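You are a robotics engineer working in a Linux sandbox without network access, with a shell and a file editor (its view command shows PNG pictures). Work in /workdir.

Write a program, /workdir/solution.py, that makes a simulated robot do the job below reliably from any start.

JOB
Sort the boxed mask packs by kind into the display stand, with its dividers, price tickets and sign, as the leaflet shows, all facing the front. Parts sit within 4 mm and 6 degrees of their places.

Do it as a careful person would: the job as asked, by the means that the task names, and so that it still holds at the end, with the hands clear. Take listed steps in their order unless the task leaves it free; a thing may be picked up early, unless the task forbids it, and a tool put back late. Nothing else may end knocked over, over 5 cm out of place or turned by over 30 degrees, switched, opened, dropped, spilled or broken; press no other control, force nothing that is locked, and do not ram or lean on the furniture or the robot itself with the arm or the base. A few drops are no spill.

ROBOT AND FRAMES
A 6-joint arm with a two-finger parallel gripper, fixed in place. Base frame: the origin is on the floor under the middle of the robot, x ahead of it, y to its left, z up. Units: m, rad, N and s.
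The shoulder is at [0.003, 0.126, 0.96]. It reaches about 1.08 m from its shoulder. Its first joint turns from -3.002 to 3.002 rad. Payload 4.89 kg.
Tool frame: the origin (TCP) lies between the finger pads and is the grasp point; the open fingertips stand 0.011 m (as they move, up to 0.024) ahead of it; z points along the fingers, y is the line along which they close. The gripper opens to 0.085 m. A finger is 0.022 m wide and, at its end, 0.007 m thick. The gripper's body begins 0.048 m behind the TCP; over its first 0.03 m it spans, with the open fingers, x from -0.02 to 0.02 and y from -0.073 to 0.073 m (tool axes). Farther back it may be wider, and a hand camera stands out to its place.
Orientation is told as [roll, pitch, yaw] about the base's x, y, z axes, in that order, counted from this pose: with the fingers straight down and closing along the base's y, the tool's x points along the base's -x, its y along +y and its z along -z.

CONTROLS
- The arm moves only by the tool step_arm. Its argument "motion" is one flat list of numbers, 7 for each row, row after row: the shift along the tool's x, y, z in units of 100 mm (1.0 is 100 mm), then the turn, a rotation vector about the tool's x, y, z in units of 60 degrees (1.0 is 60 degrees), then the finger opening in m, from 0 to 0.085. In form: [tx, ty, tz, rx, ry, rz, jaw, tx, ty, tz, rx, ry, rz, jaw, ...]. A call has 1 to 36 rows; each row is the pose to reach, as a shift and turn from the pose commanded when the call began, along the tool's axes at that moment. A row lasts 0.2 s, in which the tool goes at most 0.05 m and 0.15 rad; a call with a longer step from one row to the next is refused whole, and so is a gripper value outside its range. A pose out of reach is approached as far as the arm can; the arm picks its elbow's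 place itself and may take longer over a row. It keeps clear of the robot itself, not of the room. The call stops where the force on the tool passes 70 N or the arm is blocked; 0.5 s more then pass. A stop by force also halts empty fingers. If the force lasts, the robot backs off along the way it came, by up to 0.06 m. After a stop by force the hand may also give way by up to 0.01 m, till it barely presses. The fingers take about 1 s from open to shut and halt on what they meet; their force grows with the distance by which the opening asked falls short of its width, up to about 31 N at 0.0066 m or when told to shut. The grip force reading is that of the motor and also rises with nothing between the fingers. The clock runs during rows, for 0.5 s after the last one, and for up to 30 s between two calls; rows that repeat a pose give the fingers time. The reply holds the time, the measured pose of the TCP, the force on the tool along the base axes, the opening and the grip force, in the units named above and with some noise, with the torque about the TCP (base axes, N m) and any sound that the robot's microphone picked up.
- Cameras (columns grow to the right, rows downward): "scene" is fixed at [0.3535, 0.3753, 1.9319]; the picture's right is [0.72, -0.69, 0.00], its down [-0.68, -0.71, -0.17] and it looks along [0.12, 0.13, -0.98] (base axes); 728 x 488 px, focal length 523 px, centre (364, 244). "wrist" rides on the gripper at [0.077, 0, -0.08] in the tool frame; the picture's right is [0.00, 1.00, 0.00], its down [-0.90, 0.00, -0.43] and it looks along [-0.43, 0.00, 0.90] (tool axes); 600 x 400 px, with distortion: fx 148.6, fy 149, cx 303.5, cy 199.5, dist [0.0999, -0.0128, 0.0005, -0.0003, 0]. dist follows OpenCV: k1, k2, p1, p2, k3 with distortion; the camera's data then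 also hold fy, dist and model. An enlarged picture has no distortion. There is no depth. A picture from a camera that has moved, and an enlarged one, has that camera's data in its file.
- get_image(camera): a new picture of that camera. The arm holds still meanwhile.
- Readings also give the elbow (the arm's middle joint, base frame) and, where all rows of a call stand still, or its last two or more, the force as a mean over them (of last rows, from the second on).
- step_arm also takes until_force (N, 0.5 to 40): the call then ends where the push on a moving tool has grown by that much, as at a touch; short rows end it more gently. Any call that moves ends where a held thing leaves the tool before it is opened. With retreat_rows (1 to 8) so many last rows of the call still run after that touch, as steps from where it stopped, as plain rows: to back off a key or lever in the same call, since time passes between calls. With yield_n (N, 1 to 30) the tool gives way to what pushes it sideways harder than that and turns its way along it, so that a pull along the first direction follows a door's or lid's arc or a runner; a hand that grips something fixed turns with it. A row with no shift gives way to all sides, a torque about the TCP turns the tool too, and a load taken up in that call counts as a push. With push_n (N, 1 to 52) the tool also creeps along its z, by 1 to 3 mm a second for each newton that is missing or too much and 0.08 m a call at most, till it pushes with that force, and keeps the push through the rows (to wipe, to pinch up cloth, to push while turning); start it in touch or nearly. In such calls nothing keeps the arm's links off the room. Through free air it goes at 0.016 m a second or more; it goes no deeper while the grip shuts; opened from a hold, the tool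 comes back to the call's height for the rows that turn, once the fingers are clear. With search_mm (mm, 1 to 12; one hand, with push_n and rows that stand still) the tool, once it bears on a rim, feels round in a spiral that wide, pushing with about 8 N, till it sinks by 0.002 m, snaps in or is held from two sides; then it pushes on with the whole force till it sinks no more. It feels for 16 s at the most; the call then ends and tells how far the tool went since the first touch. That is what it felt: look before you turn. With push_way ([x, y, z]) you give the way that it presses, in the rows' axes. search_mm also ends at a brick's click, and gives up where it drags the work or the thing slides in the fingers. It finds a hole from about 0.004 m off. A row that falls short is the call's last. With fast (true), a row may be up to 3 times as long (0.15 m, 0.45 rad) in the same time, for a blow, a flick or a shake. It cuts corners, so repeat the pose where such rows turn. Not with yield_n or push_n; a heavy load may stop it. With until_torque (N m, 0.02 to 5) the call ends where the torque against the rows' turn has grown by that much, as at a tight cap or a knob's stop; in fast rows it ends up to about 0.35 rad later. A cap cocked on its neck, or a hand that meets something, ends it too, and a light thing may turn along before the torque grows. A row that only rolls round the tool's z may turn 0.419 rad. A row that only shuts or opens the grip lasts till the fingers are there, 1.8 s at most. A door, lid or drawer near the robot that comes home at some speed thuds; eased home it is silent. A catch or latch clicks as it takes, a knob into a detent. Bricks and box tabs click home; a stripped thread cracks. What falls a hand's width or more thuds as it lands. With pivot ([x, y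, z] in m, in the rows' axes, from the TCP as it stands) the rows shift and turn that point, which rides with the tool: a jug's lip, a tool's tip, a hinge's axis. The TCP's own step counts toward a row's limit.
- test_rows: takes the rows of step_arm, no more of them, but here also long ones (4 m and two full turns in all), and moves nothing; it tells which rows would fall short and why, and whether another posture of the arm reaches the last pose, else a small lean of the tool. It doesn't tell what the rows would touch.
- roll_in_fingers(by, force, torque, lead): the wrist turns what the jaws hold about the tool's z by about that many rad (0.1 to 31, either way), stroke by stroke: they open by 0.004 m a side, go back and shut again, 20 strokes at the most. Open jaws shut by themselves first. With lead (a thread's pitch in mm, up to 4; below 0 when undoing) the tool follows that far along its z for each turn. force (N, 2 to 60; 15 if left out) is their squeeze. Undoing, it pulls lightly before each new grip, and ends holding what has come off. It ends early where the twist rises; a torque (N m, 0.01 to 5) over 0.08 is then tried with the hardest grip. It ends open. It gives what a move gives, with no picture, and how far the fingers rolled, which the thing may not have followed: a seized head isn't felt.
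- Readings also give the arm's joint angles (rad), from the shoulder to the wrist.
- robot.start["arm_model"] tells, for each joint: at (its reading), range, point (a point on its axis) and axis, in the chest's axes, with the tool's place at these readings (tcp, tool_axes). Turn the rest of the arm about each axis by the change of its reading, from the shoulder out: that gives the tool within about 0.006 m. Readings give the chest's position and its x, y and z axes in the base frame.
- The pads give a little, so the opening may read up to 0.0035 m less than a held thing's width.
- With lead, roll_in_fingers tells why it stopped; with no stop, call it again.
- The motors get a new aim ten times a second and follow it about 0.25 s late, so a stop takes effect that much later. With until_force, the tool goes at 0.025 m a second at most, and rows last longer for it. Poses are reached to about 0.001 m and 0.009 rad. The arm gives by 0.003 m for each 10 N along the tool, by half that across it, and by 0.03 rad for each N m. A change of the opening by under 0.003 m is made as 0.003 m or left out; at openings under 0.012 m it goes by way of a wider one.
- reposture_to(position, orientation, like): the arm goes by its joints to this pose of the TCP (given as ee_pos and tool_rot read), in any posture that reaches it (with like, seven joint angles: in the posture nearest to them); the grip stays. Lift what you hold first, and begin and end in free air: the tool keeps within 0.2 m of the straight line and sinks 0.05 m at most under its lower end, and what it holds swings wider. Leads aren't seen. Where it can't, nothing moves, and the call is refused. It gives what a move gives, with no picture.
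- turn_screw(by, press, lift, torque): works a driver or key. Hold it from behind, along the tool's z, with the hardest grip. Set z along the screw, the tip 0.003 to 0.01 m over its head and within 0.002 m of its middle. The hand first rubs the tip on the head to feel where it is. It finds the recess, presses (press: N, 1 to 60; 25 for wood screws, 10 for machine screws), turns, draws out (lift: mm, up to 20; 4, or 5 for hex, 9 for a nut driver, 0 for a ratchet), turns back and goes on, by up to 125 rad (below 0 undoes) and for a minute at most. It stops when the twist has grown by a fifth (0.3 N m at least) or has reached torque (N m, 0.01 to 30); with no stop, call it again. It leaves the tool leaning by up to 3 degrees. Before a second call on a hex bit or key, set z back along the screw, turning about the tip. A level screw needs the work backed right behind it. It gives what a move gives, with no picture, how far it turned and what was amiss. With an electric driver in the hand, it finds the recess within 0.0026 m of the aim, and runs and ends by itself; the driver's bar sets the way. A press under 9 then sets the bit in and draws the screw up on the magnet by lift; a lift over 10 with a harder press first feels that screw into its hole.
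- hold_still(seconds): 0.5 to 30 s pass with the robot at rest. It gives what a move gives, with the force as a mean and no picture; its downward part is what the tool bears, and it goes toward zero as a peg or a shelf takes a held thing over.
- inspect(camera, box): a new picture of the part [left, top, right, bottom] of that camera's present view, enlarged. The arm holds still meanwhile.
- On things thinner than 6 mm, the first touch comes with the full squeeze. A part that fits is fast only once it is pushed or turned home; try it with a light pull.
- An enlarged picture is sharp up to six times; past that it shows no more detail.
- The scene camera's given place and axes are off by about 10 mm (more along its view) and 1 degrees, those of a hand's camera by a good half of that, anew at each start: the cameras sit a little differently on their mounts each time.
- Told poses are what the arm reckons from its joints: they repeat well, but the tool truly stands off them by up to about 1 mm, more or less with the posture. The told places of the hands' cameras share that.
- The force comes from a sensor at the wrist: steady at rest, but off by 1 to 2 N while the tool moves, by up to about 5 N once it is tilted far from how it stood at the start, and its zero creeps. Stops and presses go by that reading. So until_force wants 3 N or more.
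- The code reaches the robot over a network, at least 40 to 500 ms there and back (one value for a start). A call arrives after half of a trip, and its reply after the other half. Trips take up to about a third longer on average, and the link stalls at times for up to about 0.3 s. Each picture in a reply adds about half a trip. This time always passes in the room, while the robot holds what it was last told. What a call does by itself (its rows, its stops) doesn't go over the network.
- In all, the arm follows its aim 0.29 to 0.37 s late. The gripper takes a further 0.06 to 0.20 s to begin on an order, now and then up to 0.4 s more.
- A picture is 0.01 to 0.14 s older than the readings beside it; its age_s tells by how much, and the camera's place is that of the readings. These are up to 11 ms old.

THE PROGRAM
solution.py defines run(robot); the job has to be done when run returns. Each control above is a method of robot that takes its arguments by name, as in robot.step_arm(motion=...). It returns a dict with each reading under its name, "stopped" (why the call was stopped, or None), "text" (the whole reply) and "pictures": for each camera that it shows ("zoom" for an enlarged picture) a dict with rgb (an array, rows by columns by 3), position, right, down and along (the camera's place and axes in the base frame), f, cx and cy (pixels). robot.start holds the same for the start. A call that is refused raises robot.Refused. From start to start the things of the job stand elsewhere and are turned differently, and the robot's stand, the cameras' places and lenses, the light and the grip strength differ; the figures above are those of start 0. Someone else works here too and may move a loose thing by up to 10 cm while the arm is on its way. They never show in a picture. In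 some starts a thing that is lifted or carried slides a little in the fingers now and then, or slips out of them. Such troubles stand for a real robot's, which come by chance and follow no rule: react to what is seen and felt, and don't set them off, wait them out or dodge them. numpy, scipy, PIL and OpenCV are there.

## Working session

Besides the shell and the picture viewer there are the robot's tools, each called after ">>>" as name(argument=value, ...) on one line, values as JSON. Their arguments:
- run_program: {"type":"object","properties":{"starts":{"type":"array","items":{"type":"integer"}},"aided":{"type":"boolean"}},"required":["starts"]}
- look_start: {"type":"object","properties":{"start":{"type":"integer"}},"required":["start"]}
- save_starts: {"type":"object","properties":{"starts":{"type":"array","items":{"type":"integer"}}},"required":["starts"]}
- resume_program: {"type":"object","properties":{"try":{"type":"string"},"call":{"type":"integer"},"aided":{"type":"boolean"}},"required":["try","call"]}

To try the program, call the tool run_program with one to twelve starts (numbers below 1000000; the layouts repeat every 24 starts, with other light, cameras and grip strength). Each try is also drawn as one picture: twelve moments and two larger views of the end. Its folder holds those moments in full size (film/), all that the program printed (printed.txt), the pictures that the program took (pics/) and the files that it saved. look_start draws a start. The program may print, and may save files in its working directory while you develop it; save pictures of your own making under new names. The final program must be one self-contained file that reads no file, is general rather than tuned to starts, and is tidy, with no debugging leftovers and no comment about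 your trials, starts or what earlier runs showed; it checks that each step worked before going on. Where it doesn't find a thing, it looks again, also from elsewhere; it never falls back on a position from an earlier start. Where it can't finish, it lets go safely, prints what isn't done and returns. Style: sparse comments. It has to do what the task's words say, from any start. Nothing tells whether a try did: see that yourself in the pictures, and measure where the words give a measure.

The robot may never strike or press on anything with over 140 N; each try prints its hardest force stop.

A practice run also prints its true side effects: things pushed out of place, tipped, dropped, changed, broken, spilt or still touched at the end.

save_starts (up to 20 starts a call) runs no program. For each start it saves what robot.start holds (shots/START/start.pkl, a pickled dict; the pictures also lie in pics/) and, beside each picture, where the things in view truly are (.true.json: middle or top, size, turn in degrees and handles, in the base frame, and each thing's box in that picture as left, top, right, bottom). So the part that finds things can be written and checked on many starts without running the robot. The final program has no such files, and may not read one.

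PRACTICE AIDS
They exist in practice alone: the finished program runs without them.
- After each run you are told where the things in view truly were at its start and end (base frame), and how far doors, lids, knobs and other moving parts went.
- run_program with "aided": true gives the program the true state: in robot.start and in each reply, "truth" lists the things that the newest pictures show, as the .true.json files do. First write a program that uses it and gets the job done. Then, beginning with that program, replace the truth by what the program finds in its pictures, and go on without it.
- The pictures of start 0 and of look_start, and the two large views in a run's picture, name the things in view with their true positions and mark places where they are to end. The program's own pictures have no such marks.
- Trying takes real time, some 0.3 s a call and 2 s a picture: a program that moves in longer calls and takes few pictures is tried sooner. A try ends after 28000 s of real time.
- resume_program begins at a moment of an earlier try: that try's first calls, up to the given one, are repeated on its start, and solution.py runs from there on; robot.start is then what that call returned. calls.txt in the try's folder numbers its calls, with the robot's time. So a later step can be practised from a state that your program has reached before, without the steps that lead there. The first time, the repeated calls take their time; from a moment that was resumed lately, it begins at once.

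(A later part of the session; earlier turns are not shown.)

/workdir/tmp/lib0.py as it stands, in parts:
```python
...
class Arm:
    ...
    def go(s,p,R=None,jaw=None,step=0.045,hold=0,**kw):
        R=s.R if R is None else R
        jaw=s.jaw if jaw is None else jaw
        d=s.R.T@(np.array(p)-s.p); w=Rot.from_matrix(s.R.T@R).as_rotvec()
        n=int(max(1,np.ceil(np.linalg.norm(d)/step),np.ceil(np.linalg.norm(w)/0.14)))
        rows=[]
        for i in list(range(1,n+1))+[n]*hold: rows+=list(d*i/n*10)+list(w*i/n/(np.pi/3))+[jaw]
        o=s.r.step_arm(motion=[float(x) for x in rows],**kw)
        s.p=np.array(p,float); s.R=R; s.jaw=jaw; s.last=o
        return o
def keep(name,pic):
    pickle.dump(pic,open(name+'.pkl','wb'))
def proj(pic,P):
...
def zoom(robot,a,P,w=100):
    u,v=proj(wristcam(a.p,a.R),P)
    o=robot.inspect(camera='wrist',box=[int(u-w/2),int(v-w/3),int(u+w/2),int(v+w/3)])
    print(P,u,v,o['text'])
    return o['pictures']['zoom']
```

View /workdir/tmp/a.png

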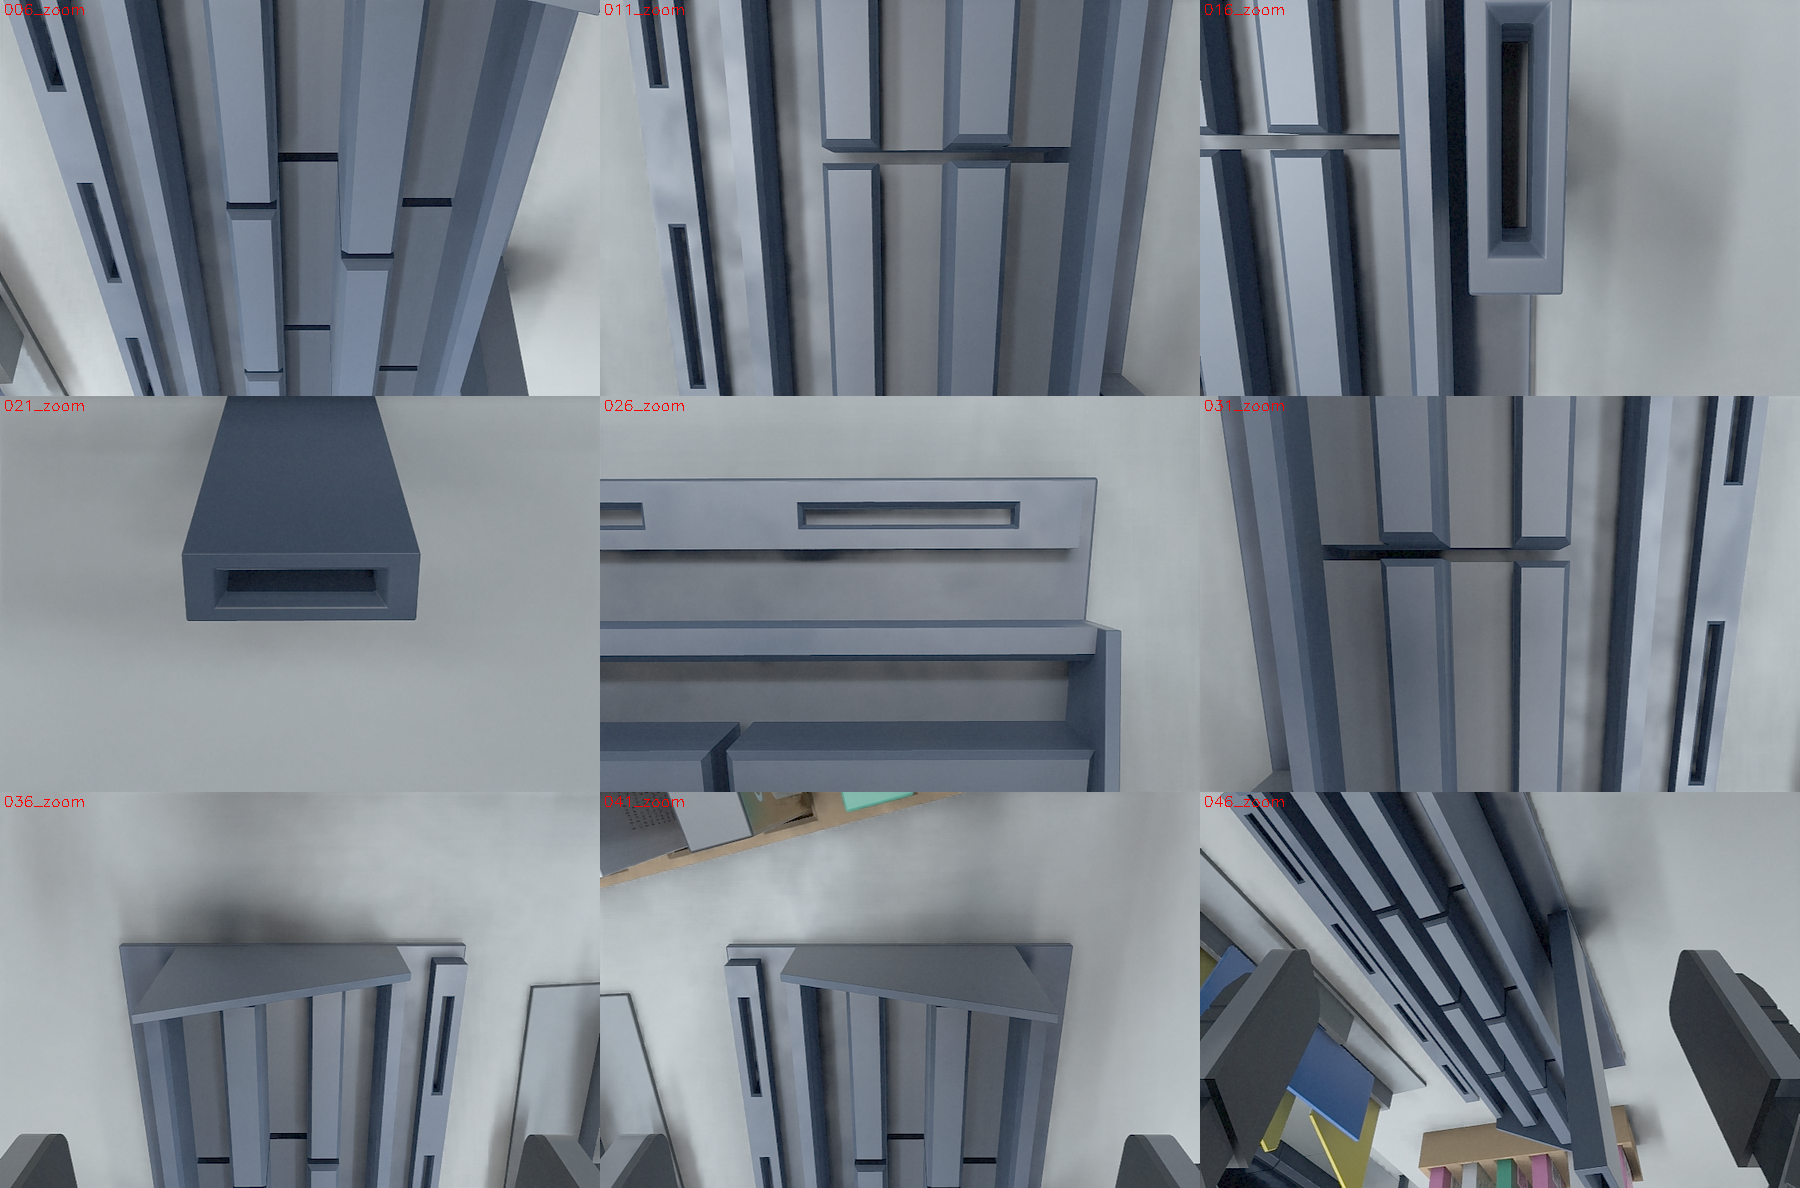

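View /workdir/tmp/b.png

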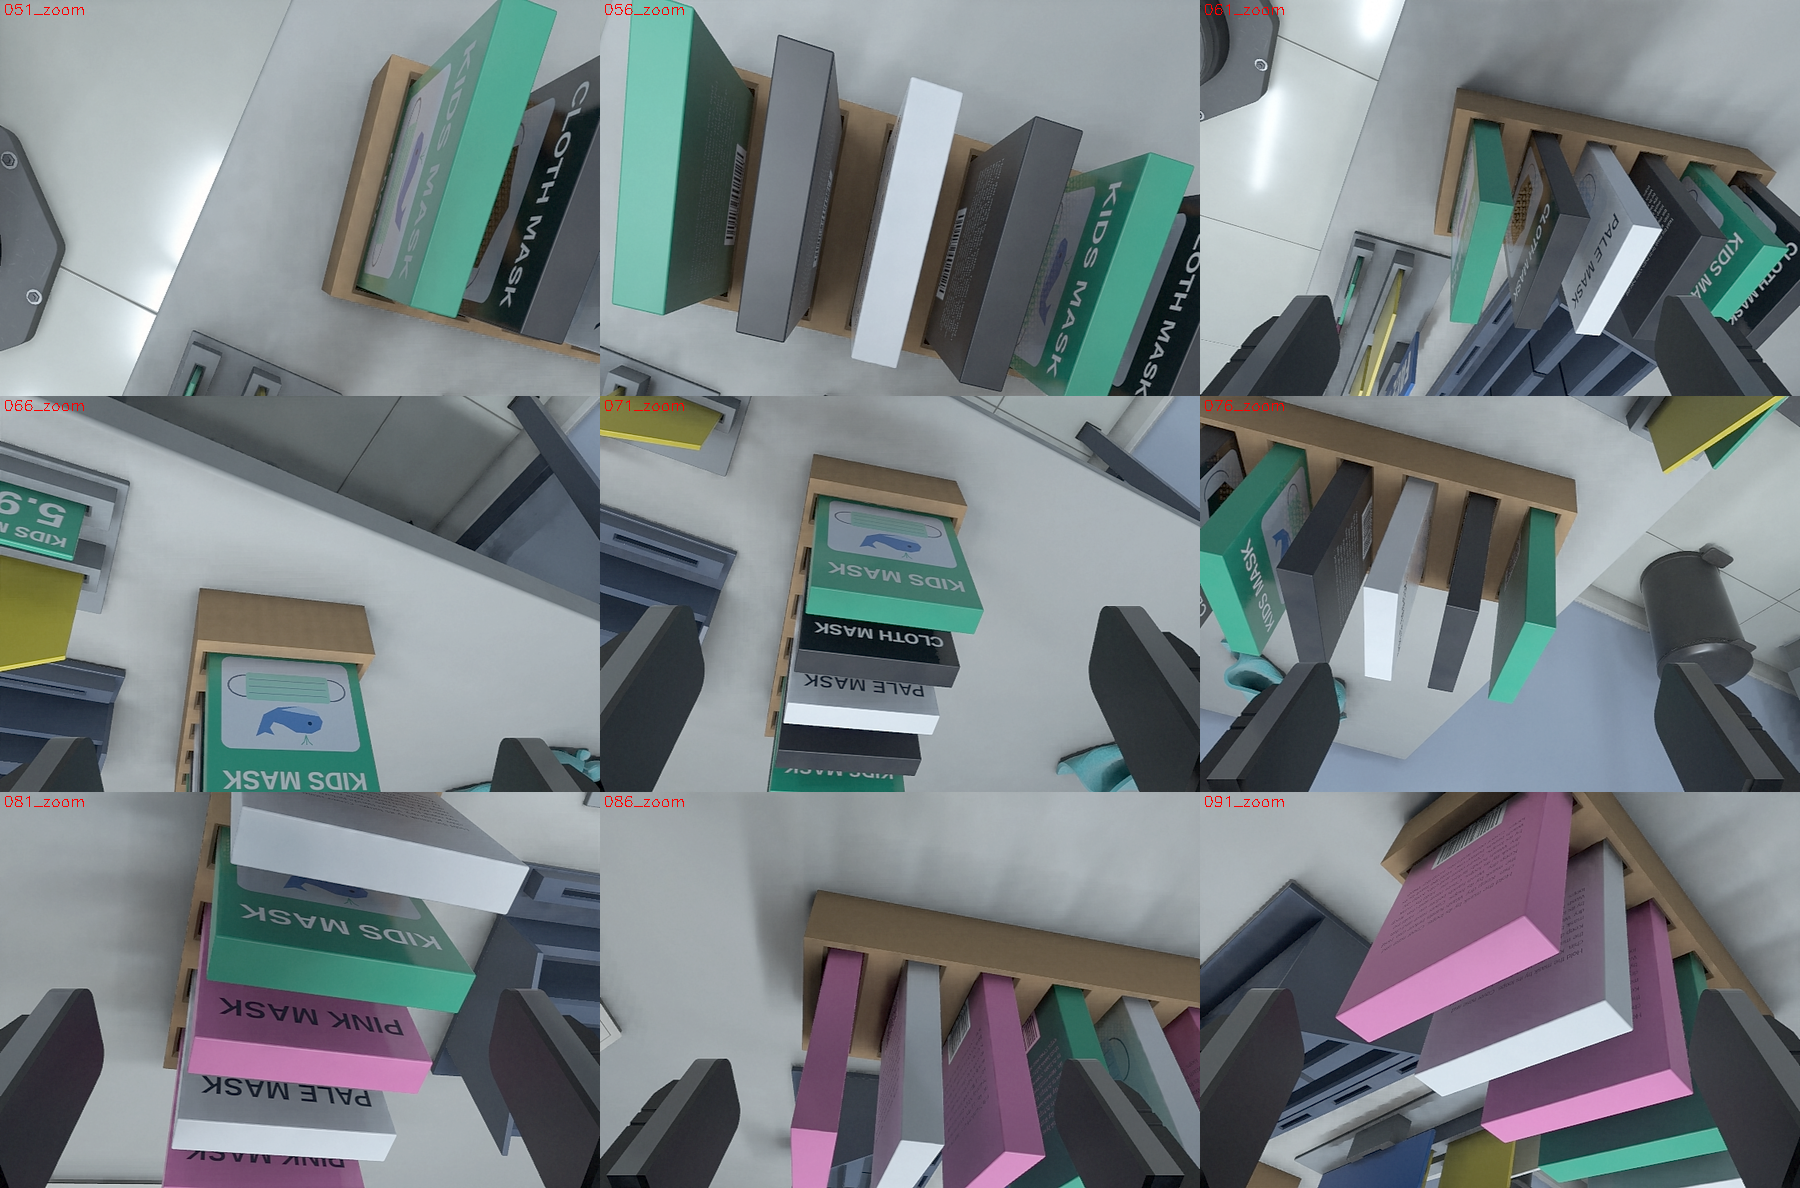

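View /workdir/tmp/c.png

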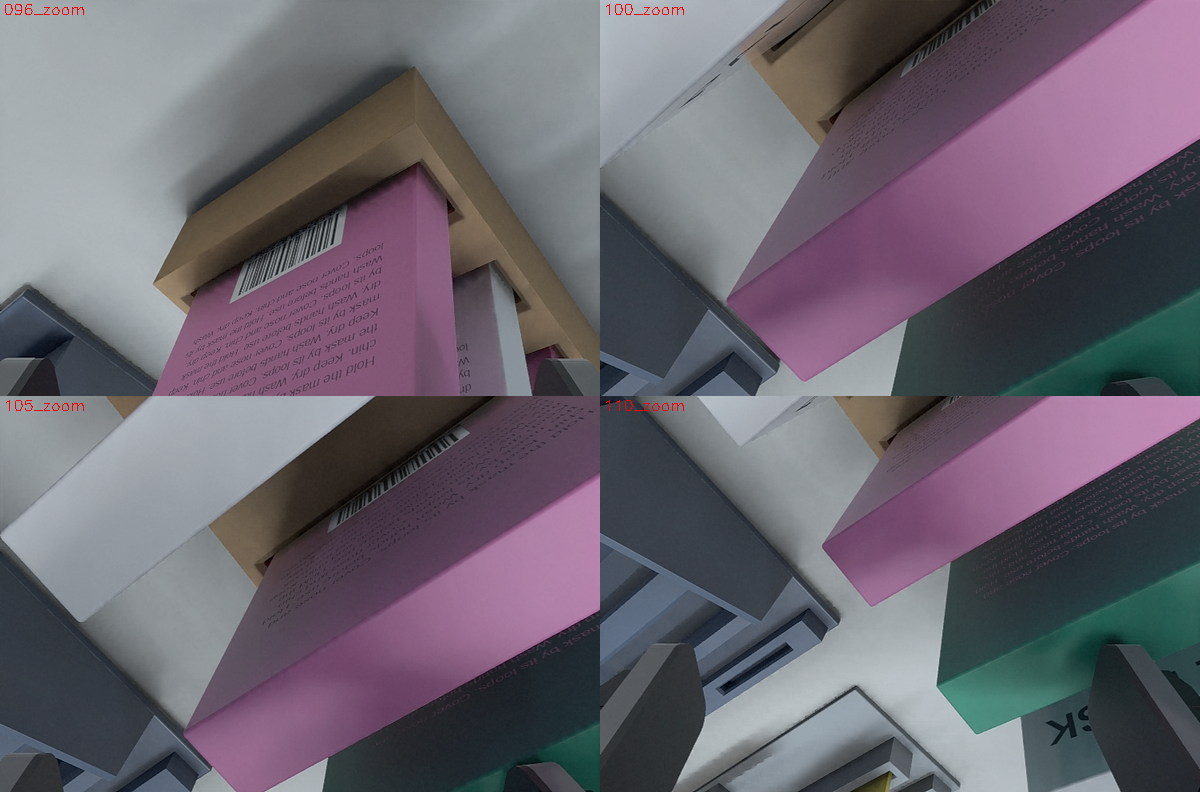

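```bash
cd /workdir/runs/006_start1; for f in pics/0{36,41,46,51,56,86,91,96}_zoom.json; do echo $f; cat $f; echo; done; sed -n '30,42p;68,78p' calls.txt
```

```text
pics/036_zoom.json
{"position": [0.7308, 0.3415, 1.0391], "right": [-0.7057, -0.7085, 0.0032], "down": [-0.6378, 0.6372, 0.4326], "along": [-0.3085, 0.3032, -0.9016], "f": 564.2, "cx": 301.4, "cy": 250.9, "age_s": 0.026}
pics/041_zoom.json
{"position": [0.3101, 0.7606, 1.0394], "right": [0.7071, 0.7072, -0.0019], "down": [0.6396, -0.6384, 0.4284], "along": [0.3017, -0.3042, -0.9036], "f": 564.2, "cx": 301.4, "cy": 250.9, "age_s": 0.04}
pics/046_zoom.json
{"position": [0.4224, 0.8293, 1.0239], "right": [0.9098, 0.4145, -0.0198], "down": [0.3473, -0.7344, 0.5832], "along": [0.2272, -0.5375, -0.8121], "f": 455.9, "cx": 298.5, "cy": 83.8, "age_s": 0.021}
pics/051_zoom.json
{"position": [0.1814, 0.5472, 1.0766], "right": [0.2993, 0.9507, 0.0807], "down": [0.8879, -0.3085, 0.3413], "along": [0.3494, -0.0305, -0.9364], "f": 540.6, "cx": 301.5, "cy": 446.7, "age_s": 0.026}
pics/056_zoom.json
{"position": [0.2237, 0.6806, 1.0879], "right": [0.2995, 0.9507, 0.0808], "down": [0.8879, -0.3087, 0.3411], "along": [0.3491, -0.0304, -0.9366], "f": 540.6, "cx": 301.5, "cy": 446.7, "age_s": 0.028}
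pics/086_zoom.json
{"position": [0.9459, 0.1752, 0.9415], "right": [-0.599, -0.7997, -0.0397], "down": [-0.5456, 0.3713, 0.7513], "along": [-0.5861, 0.4717, -0.6587], "f": 410.3, "cx": 301.0, "cy": 200.5, "age_s": 0.038}
pics/091_zoom.json
{"position": [0.9461, 0.3009, 0.9949], "right": [0.0393, -0.9876, -0.1522], "down": [-0.7781, -0.1258, 0.6155], "along": [-0.627, 0.0943, -0.7734], "f": 502.7, "cx": 301.3, "cy": 115.7, "age_s": 0.051}
pics/096_zoom.json
{"position": [0.9386, 0.3224, 0.9374], "right": [0.0565, -0.9867, -0.1523], "down": [-0.7758, -0.1394, 0.6154], "along": [-0.6285, 0.0835, -0.7734], "f": 598.2, "cx": 301.7, "cy": 262.0, "age_s": 0.036}
30 47.0 s step_arm
31 52.7 s step_arm
32 54.3 s step_arm
33 54.7 s inspect
34 56.3 s step_arm
35 58.6 s step_arm
36 60.1 s step_arm
37 60.6 s inspect
38 62.3 s step_arm
39 65.0 s step_arm
40 66.6 s step_arm
41 67.0 s inspect
42 68.6 s step_arm
68 114.1 s step_arm
69 114.6 s inspect
70 116.1 s step_arm
71 118.5 s step_arm
72 120.0 s step_arm
73 120.4 s inspect
74 122.2 s step_arm
75 123.5 s step_arm
76 125.3 s step_arm
77 125.7 s inspect
78 127.5 s step_arm
```

```bash
cd /workdir; cat > tmp/ba0.py <<'E'
import numpy as np,json,cv2
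from scipy.optimize import least_squares
from scipy.spatial.transform import Rotation as Rot
def load(f):
    d=json.load(open(f+'.json')); d={k:(np.array(v) if isinstance(v,list) else v) for k,v in d.items()}
    d['rgb']=cv2.imread(f+'.png')[:,:,::-1]; return d
A='runs/005_start1/pics/%03d_zoom'; B='runs/006_start1/pics/%03d_zoom'
picks={
(A%13,1):[('-xo','swf',127,345),('-xi','swf',139,345),('-xr','r2b',152,66),('-xr','r2f',147,108),('-s1o','r2b',434,64),('-s1o','r2f',435,106),('-s1i','r2b',458,65),('-s1i','r2f',462,106),
 ('-xr','r1b',155,192),('-xr','r1f',151,236),('-s1o','r1b',434,190),('-s1o','r1f',435,234),('-s1i','r1b',459,190),('-s1i','r1f',460,233),(None,'fwb',300,317),(None,'fwf',300,340),('-g1o','f1b',423,128),('-g1i','f1b',433,128)],
(A%16,1):[('-s0','r2b',291,60),('-s0','r2f',291,101),('s0','r2b',315,60),('s0','r2f',315,101),('-s0','r1b',291,186),('-s0','r1f',291,230),('s0','r1b',315,186),('s0','r1f',315,230),('-g1o','f1b',35,125),('-g1i','f1b',45,125),('g1i','f1b',561,124),('g1o','f1b',571,124),(None,'f2b',200,13)],
(A%21,1):[('-xo','swf',164,243),('-xi','swf',172,243),('-xo','swb0',178,297),('-xo','basef',168,377),('-t0o','tb',221,334),('-t0i','tb',367,333),('-t0i','tf',368,347),('-t0o','tf',222,348),('-t1o','tb',466,333),('-t1o','tf',467,346),
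 ('-xr','r2b',191,62),('-xr','r2f',188,81),('-xr','r1b',187,155),('-xr','r1f',184,177),(None,'fwb',300,244),(None,'fwf',300,256),('-xl','railb',182,324),('-xl','railf',179,357),(None,'bwf',300,15),(None,'bwb',300,6)],
(B%26,0):[('-t0i','tf',197,107),('-t0o','tf',420,106),('-t0o','tb',419,133),('-t0i','tb',198,133),('-t1o','tf',43,107),('-t1o','tb',45,133),('-xo','basef',497,83),(None,'railb',300,153),(None,'fwf',300,232),(None,'fwb',300,259),('-xi','swf',498,234),('-xo','swf',521,235),('-s1o','r1f',133,364)],
(B%11,0):[('-s1i','r1f',227,170),('-s1i','r1b',273,170),('-s1o','r1f',226,139),('-s1o','r1b',270,139),('-s1i','r2f',357,168),('-s1i','r2b',405,168),('-s1o','r2f',359,134),('-s1o','r2b',408,134),('-t0i','tf',48,88),('-t0i','tb',68,88),('-t1o','tf',68,225),('-t1o','tb',87,225),('-t1i','tf',90,388),('-t1i','tb',106,388),(None,'bwf',518,160),(None,'bwb',545,160),(None,'fwf',130,160),(None,'fwb',157,160)],
(B%36,0):[('xo','baseb',120,152),('xo','basef',465,152),('xo','swb1',174,155),('xo','swb0',396,154),('xo','swf',410,182),('xi','swf',410,190),('xo','swb',133,222),('xi','swb',133,231),('xl','railb',433,173),('xl','railf',467,173)],
(B%41,0):[('-xo','basef',127,152),('-xo','baseb',472,153),('-xo','swb0',196,155),('-xo','swb1',415,156),('-xo','swf',182,183),('-xi','swf',181,191),('-xo','swb',457,222),('-xi','swb',458,231)],
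(B%16,0):[('px','pf',269,294),('px','pb',363,294),('-mx','mf',284,23),('-mx','mb',343,23),('mx','mb',342,257),('mx','mf',288,257),('-nx','nf',302,41),('-nx','nb',329,41),('nx','nb',329,241),('nx','nf',303,241)],
(B%21,0):[('px','pf',182,158),('-px','pf',420,158),('-px','pb',416,224),('px','pb',186,224),('mx','mf',214,173),('-mx','mf',389,173),('-mx','mb',387,212),('mx','mb',215,212),(None,'nb',300,196)],
(A%28,1):[('-xo','swb',104,317),('-xo','swf',420,333),('-xo','basef',487,337),('-xo','baseb',107,337),('-g1o','f1b',273,126),('-s1o','r2b',228,86),('-s1o','r2f',265,86),('-s1o','r1b',316,107),('-s1o','r1f',345,107)],
}
names=set(); prof=set()
for v in picks.values():
    for x,p,_,_ in v:
        if x: names.add(x.lstrip('-'))
        prof.add(p)
names=sorted(names); prof=sorted(prof)
pics={k:load(k[0]) for k in picks}
def res(q):
    dt=q[:3]; dR=Rot.from_rotvec(q[3:6]).as_matrix(); yaw=q[6]; c=np.array([q[7],q[8],0.74])
    X=dict(zip(names,q[9:9+len(names)])); P=dict(zip(prof,q[9+len(names):].reshape(-1,2)))
    F=Rot.from_euler('z',yaw).as_matrix(); r=[]
    for k,v in picks.items():
        p=pics[k]; C=np.stack([p['right'],p['down'],p['along']],1); pos=p['position']+C@dt; C=C@dR
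        h,w=p['rgb'].shape[:2]
        def pr(Q):
            d=C.T@(c+F@np.array(Q)-pos); return np.array([p['f']*d[0]/d[2]+p['cx'],p['f']*d[1]/d[2]+p['cy']])
        for x,n,u,vv in v:
            if k[1]: u,vv=w-u,h-vv
            if x:
                xx=X[x.lstrip('-')]*(-1 if x[0]=='-' else 1); r+=list(pr([xx,*P[n]])-[u,vv])
            else:
                x0=(F.T@(pos-c))[0]; a=pr([x0,*P[n]]); b=pr([x0+.01,*P[n]]); t=(b-a)/np.linalg.norm(b-a); r.append((u-a[0])*t[1]-(vv-a[1])*t[0])
    r+=list(dt/0.005)+list(q[3:6]/0.01)+[(P['basef'][0]+P['baseb'][0])*0.01/0.001,(q[7]-0.521)/0.0005,(q[8]-0.551)/0.0005,(P['pf'][1]-0.19)/0.0002]
    r+=[(P[n][0])/1 for n in prof]+[(P[n][1]-0.05)/1 for n in prof]
    return np.array(r)
q0=np.r_[np.zeros(6),-np.pi/4,0.521,0.551,np.full(len(names),0.1),np.tile([0,0.04],len(prof))]
s=least_squares(res,q0,loss='soft_l1',x_scale=0.01); q=s.x
print(np.round(q[:9],4),np.degrees(q[6]),'rms',np.sqrt(np.mean(s.fun**2)),np.abs(s.fun).max())
print({n:round(1000*v,1) for n,v in zip(names,q[9:].tolist())})
print({n:np.round(1000*v,1).tolist() for n,v in zip(prof,q[9+len(names):].reshape(-1,2))})
E
python3 tmp/ba0.py
```

```text
[ 2.000e-04  3.500e-03  5.000e-03 -1.380e-02  4.400e-03 -5.300e-03
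 -7.774e-01  5.206e-01  5.514e-01] -44.542366010154154 rms 1.228710604527122 7.172560364128003
{'g1i': 100.2, 'g1o': 104.1, 'mx': 16.8, 'nx': 14.4, 'px': 24.0, 's0': 4.0, 's1i': 98.6, 's1o': 106.9, 't0i': 123.2, 't0o': 183.3, 't1i': 21.5, 't1o': 81.5, 'xi': 202.6, 'xl': 200.2, 'xo': 206.5, 'xr': 201.2}
{'baseb': [91.3, 7.6], 'basef': [-90.0, 8.5], 'bwb': [66.3, 83.5], 'bwf': [58.9, 83.5], 'f1b': [14.4, 31.0], 'f2b': [49.4, 64.0], 'fwb': [-46.7, 42.6], 'fwf': [-53.8, 45.1], 'mb': [86.1, 191.9], 'mf': [77.3, 191.4], 'nb': [84.1, 188.8], 'nf': [79.9, 189.0], 'pb': [90.3, 189.9], 'pf': [74.4, 190.1], 'r1b': [-8.8, 57.7], 'r1f': [-22.2, 57.6], 'r2b': [29.0, 79.4], 'r2f': [15.5, 79.6], 'railb': [-72.4, 22.0], 'railf': [-87.6, 23.3], 'swb': [61.0, 99.0], 'swb0': [-53.3, 10.2], 'swb1': [61.2, 12.6], 'swf': [-53.2, 53.7], 'tb': [-77.4, 23.0], 'tf': [-83.6, 23.1]}
```

```bash
cd /workdir; cat > tmp/tomo.py <<'E'
exec(open('tmp/ba0.py').read().split('picks={')[0])
from scipy.ndimage import map_coordinates as mc, gaussian_filter as gf
dt=np.array([0.0002,0.0035,0.005]); dR=Rot.from_rotvec([-0.0138,0.0044,-0.0053]).as_matrix()
F=Rot.from_euler('z',-0.7774).as_matrix(); c=np.array([0.5206,0.5514,0.74])
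views=[(A%13,-0.15),(A%16,0.05),(A%18,0.15),(A%21,-0.15),(A%23,0.05),(A%28,-0.15),(A%29,0.05),(B%6,-0.05),(B%11,-0.05),(B%26,-0.15),(B%31,0.05),(B%36,0.15),(B%46,-0.05),(B%16,0.03)]
ys=np.arange(-0.1,0.1,0.000125); zs=np.arange(0.11,-0.005,-0.000125)
Y,Z=np.meshgrid(ys,zs); acc=np.zeros(Y.shape+(3,))
import colorsys
for i,(f,x0) in enumerate(views):
    p=load(f); C=np.stack([p['right'],p['down'],p['along']],1); pos=p['position']+C@dt; C=C@dR
    g=np.log(p['rgb'].astype(float).mean(2)+8)
    o=F.T@(pos-c); print(f,np.round(o,3))
    ang=np.arctan2(Y-o[1],o[2]-Z); aa=np.arange(ang.min(),ang.max(),0.0004); prof=[]
    for x in x0+np.linspace(-0.02,0.02,40):
        Q=np.stack([np.full(len(aa),x),o[1]+np.tan(aa)*(o[2]-0.04),np.full(len(aa),0.04)],1)
        d=(c+Q@F.T-pos)@C; u=p['f']*d[:,0]/d[:,2]+p['cx']-.5; v=p['f']*d[:,1]/d[:,2]+p['cy']-.5
        prof.append(mc(g,[v,u],order=1,cval=np.nan))
    e=np.nan_to_num(np.abs(np.nanmean(np.gradient(np.array(prof),axis=1),0))); e=gf(e,1)
    pk=(e>np.roll(e,1))&(e>np.roll(e,-1))&(e>0.006)
    e=gf(pk*np.clip(e/0.03,0.35,1),1.2)*3
    acc+=np.interp(ang,aa,e)[...,None]*np.array(colorsys.hsv_to_rgb(i/len(views),0.6,1))*0.45
im=(np.clip(acc,0,1)*255).astype(np.uint8).copy()
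for y in range(-100,100,10):
    cv2.putText(im,str(y),(int((y+100)*8),15),0,0.4,(255,255,255)); 
    for z in range(0,110,10): cv2.circle(im,(int((y+100)*8),int((110-z)*8)),1,(0,0,255),-1)
for z in range(0,110,10): cv2.putText(im,str(z),(0,int((110-z)*8)),0,0.4,(255,255,255))
cv2.imwrite('tmp/a.png',im)
E
python3 tmp/tomo.py 2>/dev/null
```

```text
runs/005_start1/pics/013_zoom [-0.151 -0.02   0.316]
runs/005_start1/pics/016_zoom [-0.001 -0.022  0.316]
runs/005_start1/pics/018_zoom [ 0.15  -0.023  0.317]
runs/005_start1/pics/021_zoom [-0.152 -0.21   0.291]
runs/005_start1/pics/023_zoom [-0.002 -0.212  0.292]
runs/005_start1/pics/028_zoom [-0.232 -0.019  0.316]
runs/005_start1/pics/029_zoom [-0.232 -0.019  0.316]
runs/006_start1/pics/006_zoom [-0.299  0.002  0.243]
runs/006_start1/pics/011_zoom [-0.096  0.001  0.297]
runs/006_start1/pics/026_zoom [-0.151 -0.071  0.277]
runs/006_start1/pics/031_zoom [ 0.097 -0.001  0.296]
runs/006_start1/pics/036_zoom [ 0.292 -0.002  0.296]
runs/006_start1/pics/046_zoom [-0.259  0.127  0.282]
runs/006_start1/pics/016_zoom [-0.001  0.08   0.336]
```

View /workdir/tmp/a.png

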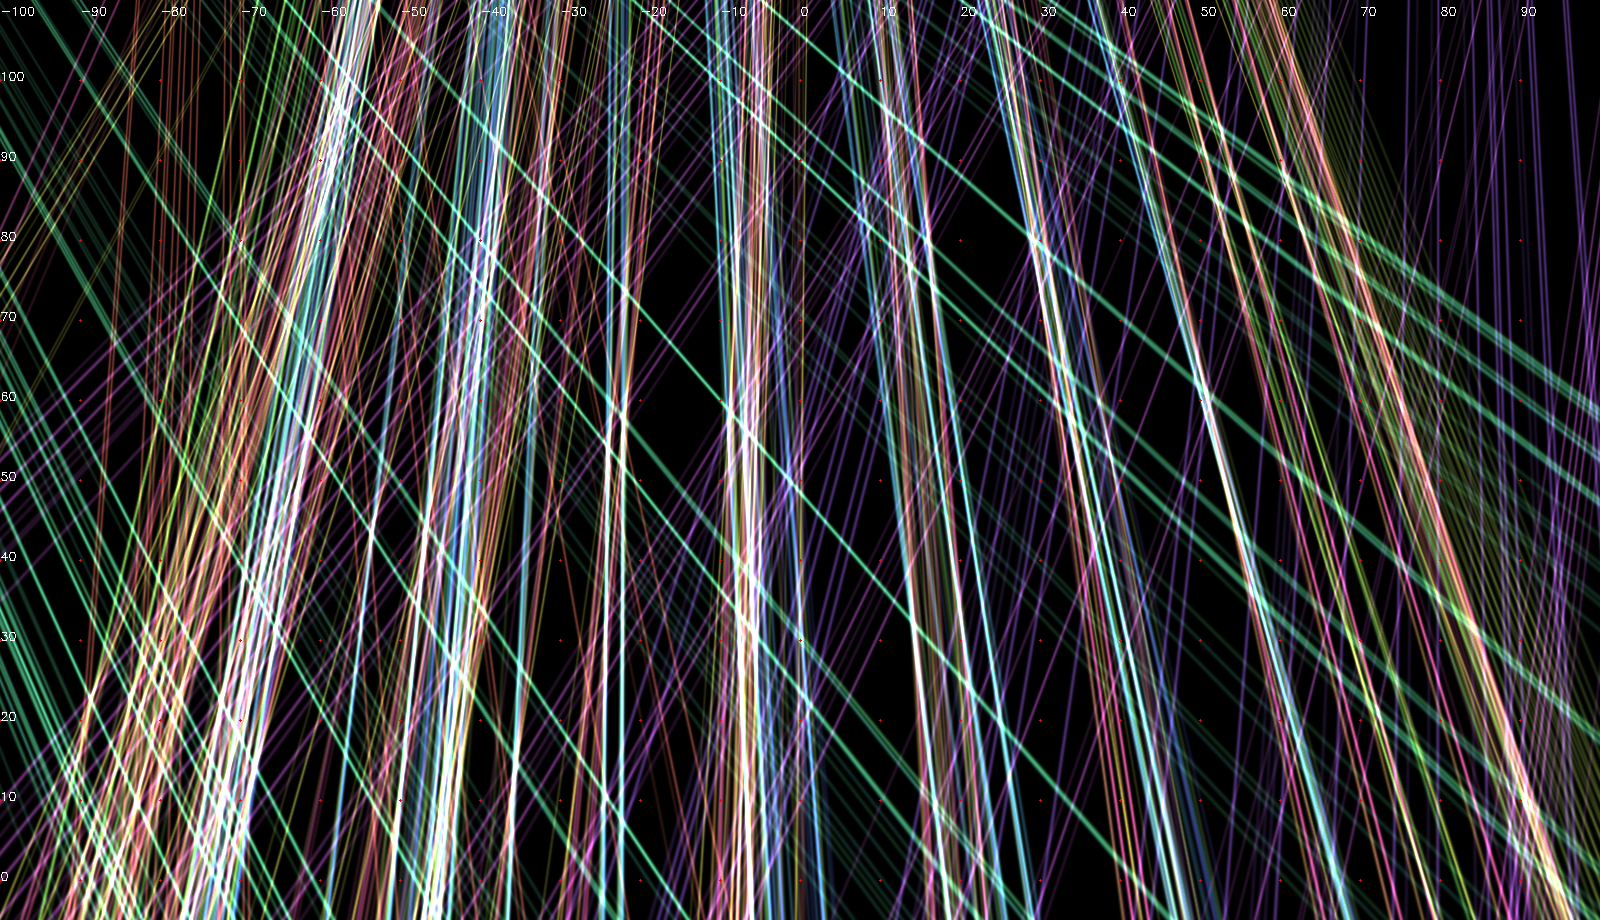

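```bash
cd /workdir
cat > tmp/kin.py <<'E'
import pickle,json,numpy as np
from scipy.spatial.transform import Rotation as Rot
from scipy.optimize import least_squares
R0=np.diag([-1.,1.,-1.])
def rpy(r,p,y): return Rot.from_euler('xyz',[r,p,y]).as_matrix()@R0
def fk(m,q):
    p=np.array(m['tcp']); R=np.array(m['tool_axes']).T
    for i in (6,5,4,3,1,0):
        a=np.array(m['axis'][i]); a=a/np.linalg.norm(a); Q=Rot.from_rotvec(a*(q[i]-m['at'][i])).as_matrix(); c=np.array(m['point'][i])
        p=c+Q@(p-c); R=Q@R
    return p+[0,0,0.96],R
def span(m,p,R,flip=1):
    # distance shoulder - wrist1, joint angles
    c=np.array(m['point'][0])+[0,0,0.96]; w=p-0.2417*R[:,2]-c
    r=np.hypot(w[0],w[1]); d4=0.127
    a=np.arctan2(w[1],w[0])-np.arcsin(d4/r); n=np.array([-np.sin(a),np.cos(a),0]); e=np.array([np.cos(a),np.sin(a),0])
    v=np.cross(R[:,2],n); s=np.linalg.norm(v); v/=s
    w1=w-d4*n-0.1*v*flip
    return np.linalg.norm(w1),s
if __name__=='__main__':
  for s in range(24):
    d=pickle.load(open(f'shots/{s}/start.pkl','rb')); m=d['arm_model']
    T=json.load(open(f'shots/{s}/pics/000_scene.true.json'))['things']
    y=np.radians(T[0]['yaw']); F=Rot.from_euler('z',y).as_matrix(); c=np.array(T[0]['centre']); c[2]=0.74
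    post=c+F@[0,0.082,0.275]
    o=f"{s} ax{m['point'][0]} post "+' '.join('%.3f'%span(m,post,rpy(0,t,y))[0] for t in (-1.5,-1,-.5,0,.5,1,1.5))
    P=np.array(T[14]['centre']); P[2]=0.92; yy=np.radians(T[14]['yaw'])
    o+=' | pack '+' '.join('%.3f'%span(m,P,rpy(0,t,yy))[0] for t in (0,.3,.6,.9))
    o+=' | back '+' '.join('%.3f'%span(m,c+F@[x,0.041,0.225],rpy(0,0,y))[0] for x in (-.153,-.05,.05,.153))
    print(o)
  P=np.array(m['point']); print([np.round(np.linalg.norm(P[i+1]-P[i]),4) for i in range(6)],np.linalg.norm(np.array(m['tcp'])-P[6]))
E
python3 tmp/kin.py
```

```text
0 ax[0.06, 0.0, 0.0] post 0.986 0.916 0.898 0.880 0.861 0.849 0.907 | pack 0.894 0.848 0.807 0.777 | back 0.862 0.835 0.819 0.813
1 ax[0.06, 0.0, 0.0] post 0.830 0.765 0.758 0.751 0.744 0.747 0.806 | pack 0.760 0.742 0.728 0.718 | back 0.720 0.699 0.691 0.696
2 ax[0.06, 0.0, 0.0] post 0.912 0.841 0.810 0.780 0.749 0.725 0.776 | pack 0.874 0.839 0.807 0.782 | back 0.777 0.739 0.713 0.699
3 ax[0.06, 0.0, 0.0] post 0.866 0.802 0.797 0.792 0.787 0.791 0.851 | pack 0.837 0.811 0.788 0.770 | back 0.759 0.741 0.734 0.740
4 ax[0.06, 0.0, 0.0] post 0.915 0.844 0.802 0.760 0.717 0.681 0.712 | pack 0.810 0.765 0.725 0.695 | back 0.771 0.725 0.689 0.665
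5 ax[0.06, 0.0, 0.0] post 0.930 0.858 0.828 0.799 0.768 0.745 0.795 | pack 0.828 0.778 0.733 0.701 | back 0.795 0.758 0.732 0.718
6 ax[0.06, 0.0, 0.0] post 0.863 0.792 0.772 0.753 0.733 0.721 0.779 | pack 0.774 0.734 0.697 0.669 | back 0.737 0.707 0.689 0.683
7 ax[0.06, 0.0, 0.0] post 0.919 0.848 0.830 0.811 0.792 0.780 0.838 | pack 0.829 0.791 0.757 0.730 | back 0.794 0.765 0.748 0.743
8 ax[0.06, 0.0, 0.0] post 0.879 0.814 0.806 0.798 0.789 0.789 0.850 | pack 0.819 0.795 0.773 0.757 | back 0.768 0.747 0.738 0.742
9 ax[0.06, 0.0, 0.0] post 0.923 0.852 0.831 0.810 0.788 0.774 0.830 | pack 0.873 0.834 0.799 0.773 | back 0.796 0.765 0.746 0.739
10 ax[0.06, 0.0, 0.0] post 0.947 0.875 0.847 0.820 0.791 0.770 0.822 | pack 0.841 0.817 0.796 0.779 | back 0.813 0.778 0.754 0.742
11 ax[0.06, 0.0, 0.0] post 0.853 0.810 0.816 0.822 0.828 0.842 0.904 | pack 0.802 0.774 0.748 0.729 | back 0.776 0.766 0.768 0.782
12 ax[0.06, 0.0, 0.0] post 0.885 0.818 0.807 0.797 0.786 0.784 0.844 | pack 0.834 0.799 0.767 0.742 | back 0.770 0.747 0.737 0.738
13 ax[0.06, 0.0, 0.0] post 0.960 0.888 0.855 0.823 0.789 0.762 0.806 | pack 0.880 0.843 0.809 0.783 | back 0.823 0.784 0.756 0.739
14 ax[0.06, 0.0, 0.0] post 0.861 0.799 0.795 0.791 0.787 0.792 0.852 | pack 0.794 0.761 0.733 0.710 | back 0.757 0.739 0.733 0.740
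15 ax[0.06, 0.0, 0.0] post 1.001 0.929 0.896 0.864 0.831 0.803 0.844 | pack 0.881 0.849 0.821 0.798 | back 0.864 0.825 0.798 0.780
16 ax[0.06, 0.0, 0.0] post 0.811 0.797 0.810 0.823 0.836 0.858 0.919 | pack 0.831 0.794 0.761 0.735 | back 0.768 0.764 0.772 0.792
17 ax[0.06, 0.0, 0.0] post 1.025 0.952 0.909 0.865 0.820 0.782 0.777 | pack 0.912 0.875 0.843 0.818 | back 0.879 0.832 0.796 0.769
18 ax[0.06, 0.0, 0.0] post 0.940 0.869 0.847 0.826 0.803 0.788 0.844 | pack 0.866 0.827 0.793 0.767 | back 0.812 0.781 0.762 0.754
19 ax[0.06, 0.0, 0.0] post 0.955 0.883 0.848 0.813 0.776 0.747 0.787 | pack 0.855 0.821 0.790 0.767 | back 0.816 0.775 0.745 0.726
20 ax[0.06, 0.0, 0.0] post 0.960 0.889 0.866 0.843 0.819 0.803 0.858 | pack 0.907 0.863 0.825 0.796 | back 0.831 0.800 0.780 0.770
21 ax[0.06, 0.0, 0.0] post 0.913 0.845 0.832 0.819 0.805 0.800 0.859 | pack 0.857 0.825 0.796 0.774 | back 0.795 0.771 0.758 0.757
22 ax[0.06, 0.0, 0.0] post 0.962 0.893 0.881 0.868 0.855 0.849 0.909 | pack 0.857 0.827 0.799 0.778 | back 0.844 0.821 0.809 0.807
23 ax[0.06, 0.0, 0.0] post 0.800 0.731 0.716 0.702 0.688 0.684 0.741 | pack 0.738 0.685 0.637 0.602 | back 0.680 0.653 0.639 0.639
[np.float64(0.1379), np.float64(0.0), np.float64(0.4447), np.float64(0.3919), np.float64(0.127), np.float64(0.1414)] 0.14210003518648404
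```

```bash
cd /workdir
python3 - <<'E'
s=open('tmp/lib0.py').read()
s=s.replace("        s.p=np.array(p,float); s.R=R; s.jaw=jaw; s.last=o\n","""        s.p=np.array(p,float); s.R=R; s.jaw=jaw; s.last=o
        if o['stopped'] or np.linalg.norm(s.p-o['ee_pos'])>0.004:
            print('SHORT',o['text']); s.p=np.array(o['ee_pos']); s.R=rpy(*o['tool_rot'])
""").replace("    print(P,u,v,o['text'])\n","")
open('tmp/lib0.py','w').write(s)
E
cat tmp/lib0.py > solution.py; cat >> solution.py <<'E'
def run(robot):
    a=Arm(robot)
    T=robot.start['truth']
    def fr(c,y):
        c=np.array(c); c[2]=0.74; F=Rot.from_euler('z',y).as_matrix()
        return lambda *p: c+F@np.array(p)
    o=a.go([0.45,0.4,1.1],rpy(0,0,0))
    def view(W,y,P,tcp,yaw,pitch,w):
        q=W(*tcp)
        a.go([q[0],q[1],max(q[2],0.97)],rpy(0,pitch,y+yaw))
        if q[2]<0.97: a.go(q,hold=1)
        zoom(robot,a,W(*P),w)
        if q[2]<0.97: a.go([q[0],q[1],0.97])
    h=np.pi/2
    y=np.radians(T[2]['yaw']+90); W=fr(T[2]['centre'],y)
    view(W,y,(-0.13,0.0,0.03),(-0.17,0.0,0.2),0,-0.2,130)
    view(W,y,(0,0.02,0.03),(-0.04,0.0,0.2),0,0,130)
    view(W,y,(-0.09,-0.02,0.02),(-0.09,-0.09,0.17),h,-0.2,190)
    view(W,y,(0.09,-0.02,0.02),(0.09,-0.09,0.17),h,-0.2,190)
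    view(W,y,(0.13,0.0,0.03),(0.17,0.0,0.2),2*h,-0.2,130)
    view(W,y,(0,0.04,0.04),(0.0,0.09,0.24),2*h,0,180)
    y=np.radians(T[9]['yaw']); W=fr((np.array(T[9]['centre'])+T[14]['centre'])/2,y)
    view(W,y,(0,0.0,0.06),(0.1,0.0,0.24),2*h,-0.2,220)
    view(W,y,(0,-0.11,0.06),(0.0,-0.15,0.22),h,-0.2,160)
    view(W,y,(0,0.0,0.1),(0.075,0.0,0.28),0,0,200)
    y=np.radians(T[15]['yaw']); W=fr(T[15]['centre'],y)
    view(W,y,(0,0.11,0.1),(0.075,0.11,0.28),0,0,200)
    view(W,y,(0,0.11,0.06),(-0.1,0.11,0.24),0,-0.2,220)
    view(W,y,(0,0.11,0.1),(0.0,0.0,0.28),h,0,180)
    def err(tag):
        pic=robot.inspect(camera='wrist',box=[150,200,450,400])['pictures']['zoom']
        C=np.stack([pic['right'],pic['down'],pic['along']],1)
        o=a.last
        print(tag,'dp',np.round((np.array(o['ee_pos'])-a.p)*1000,2),'dr',np.round(Rot.from_matrix(rpy(*o['tool_rot'])@a.R.T).as_rotvec()*1000,1),'cam',np.round(a.R.T@(pic['position']-a.p)*1000,2),np.round(Rot.from_matrix(a.R.T@C).as_rotvec()*1000,1),o['time_s'],o['contact_force'])
    a.go([0.45,0.4,1.05],rpy(0,0,-0.8)); err('big')
    a.go(a.p,hold=3); err('hold')
    for i in range(3):
        a.go(a.p+[0.0005,0,0]); err('x+.5')
    for i in range(3):
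        a.go(a.p,Rot.from_rotvec([0.003,0,0]).as_matrix()@a.R); err('rx+3')
    for i in range(2):
        a.go(a.p,Rot.from_rotvec([0,0,-0.003]).as_matrix()@a.R); err('rz-3')
    a.go(a.p+[0,0,-0.03]); err('down')
    a.go(a.p+[0,0,-0.03],step=0.005); err('downslow')
    a.go(a.p+[0,0,0.06],jaw=0.03); err('up'); print(a.last['gripper_width'])
    a.go(a.p,jaw=0.0); err('shut');print(a.last['gripper_width'],a.last['gripper_force'])
E
```

```text
(no output)
```

>>> run_program(starts=[1], aided=true)

```text
start 1: the program ran to its end; ended at 96 s after 65 calls; force stops 0; side effects: none; picture: runs/007_start1/film.png
truly, at the start (base frame, m): mask display stand middle [0.521, 0.551, 0.835], turned -45.0 degrees; lane divider middle [0.301, 0.493, 0.803], turned -132.0 degrees; lane divider middle [0.39, 0.413, 0.803], turned -132.0 degrees; lane divider middle [0.48, 0.333, 0.803], turned -132.0 degrees; black price ticket middle [0.399, 0.354, 0.769], turned -42.0 degrees; green price ticket middle [0.264, 0.474, 0.769], turned -42.0 degrees; white price ticket middle [0.466, 0.295, 0.769], turned -42.0 degrees; pink price ticket middle [0.331, 0.414, 0.769], turned -42.0 degrees; mask sign middle [0.416, 0.441, 0.791], turned -42.0 degrees; boxed kids mask pack middle [0.189, 0.623, 0.811], turned -31.0 degrees; boxed cloth mask pack middle [0.211, 0.66, 0.811], turned -31.0 degrees; boxed pale mask pack middle [0.233, 0.696, 0.811], turned -31.0 degrees; boxed cloth mask pack middle [0.255, 0.733, 0.811], turned 149.0 degrees; boxed kids mask pack middle [0.278, 0.77, 0.811], turned -31.0 degrees; boxed cloth mask pack middle [0.3, 0.807, 0.811], turned -31.0 degrees; boxed pink mask pack middle [0.647, 0.189, 0.811], turned -47.0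 degrees
truly, at the end (base frame, m): mask display stand middle [0.521, 0.551, 0.835], turned -45.0 degrees; lane divider middle [0.301, 0.493, 0.803], turned -132.0 degrees; lane divider middle [0.39, 0.413, 0.803], turned -132.0 degrees; lane divider middle [0.48, 0.333, 0.803], turned -132.0 degrees; black price ticket middle [0.399, 0.354, 0.769], turned -42.0 degrees; green price ticket middle [0.264, 0.474, 0.769], turned -42.0 degrees; white price ticket middle [0.466, 0.295, 0.769], turned -42.0 degrees; pink price ticket middle [0.331, 0.414, 0.769], turned -42.0 degrees; mask sign middle [0.416, 0.441, 0.791], turned -42.0 degrees; boxed kids mask pack middle [0.189, 0.623, 0.811], turned -31.0 degrees; boxed cloth mask pack middle [0.211, 0.66, 0.811], turned -31.0 degrees; boxed pale mask pack middle [0.233, 0.696, 0.811], turned -31.0 degrees; boxed cloth mask pack middle [0.255, 0.733, 0.811], turned 149.0 degrees; boxed kids mask pack middle [0.278, 0.77, 0.811], turned -31.0 degrees; boxed cloth mask pack middle [0.3, 0.807, 0.811], turned -31.0 degrees; boxed pink mask pack middle [0.647, 0.189, 0.811], turned -47.0 degrees
big dp [ 0.3 -0.3  0.2] dr [1.4 1.4 1. ] cam [ 77.29  -0.49 -79.6 ] [-346.6 -349.2 1542.5] 66.3 [0.2, -0.7, -0.1]
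hold dp [ 0.2 -0.3  0.1] dr [0.  2.8 1. ] cam [ 77.29  -0.49 -79.5 ] [-346.6 -349.3 1542.1] 69.0 [0.1, -0.7, -0.1]
x+.5 dp [-0.3 -0.3  0.1] dr [0.  2.8 1. ] cam [ 77.64  -0.85 -79.5 ] [-346.6 -349.3 1542.1] 71.0 [0.1, -0.6, -0.3]
x+.5 dp [ 0.1 -0.2  0.2] dr [0.  2.8 1. ] cam [ 77.64  -0.43 -79.6 ] [-346.5 -349.1 1541.8] 73.0 [-0.1, -0.6, -0.4]
x+.5 dp [-0.4 -0.1  0.2] dr [0.  2.8 1. ] cam [ 77.99  -0.79 -79.6 ] [-346.6 -349.1 1541.8] 75.0 [0.1, -0.4, -0.2]
rx+3 dp [-0.4 -0.1  0.2] dr [-3.   2.8  1. ] cam [ 78.16  -0.62 -79.43] [-346.6 -352.4 1541. ] 77.0 [0.1, -0.5, -0.5]
rx+3 dp [-0.4 -0.1  0.2] dr [-6.   2.8  1. ] cam [ 78.33  -0.45 -79.27] [-346.6 -355.6 1540.3] 79.1 [0.1, -0.4, -0.2]
rx+3 dp [0.7 0.2 0.3] dr [ 0.2  3.4 -0. ] cam [ 77.03   0.37 -79.8 ] [-344.5 -349.8 1541.6] 81.1 [0.0, -0.3, -0.3]
rz-3 dp [0.7 0.2 0.2] dr [0.2 3.4 3. ] cam [ 77.03   0.15 -79.8 ] [-344.9 -349.2 1538.7] 83.2 [0.2, -0.2, -0.3]
rz-3 dp [0.7 0.2 0.3] dr [-0.4  4.1 -2. ] cam [ 77.19   0.62 -79.7 ] [-344.1 -350.3 1544.3] 85.2 [0.1, -0.4, -0.1]
down dp [0. 0. 0.] dr [-0.4  4.1 -2. ] cam [ 77.53   0.11 -79.4 ] [-344.3 -350.3 1544.5] 87.2 [0.5, -0.4, -0.2]
downslow dp [ 0.5  0.  -0.1] dr [-0.4  4.1 -2. ] cam [ 77.25   0.54 -79.3 ] [-344.8 -350.5 1544.3] 90.4 [0.0, -0.2, 0.2]
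up dp [ 0.3 -0.2 -0.3] dr [ 2.3 -1.6 -2. ] cam [ 7.752e+01 -3.000e-02 -7.900e+01] [-347.5 -348.3 1545.2] 92.6 [-0.4, -0.2, -0.3]
0.0299
shut dp [ 0.3 -0.1 -0.5] dr [ 0.9 -0.2 -2. ] cam [ 7.752e+01 -3.000e-02 -7.900e+01] [-347.5 -348.3 1545.2] 95.2 [-0.1, -0.2, -0.2]
0.0 30.5
```

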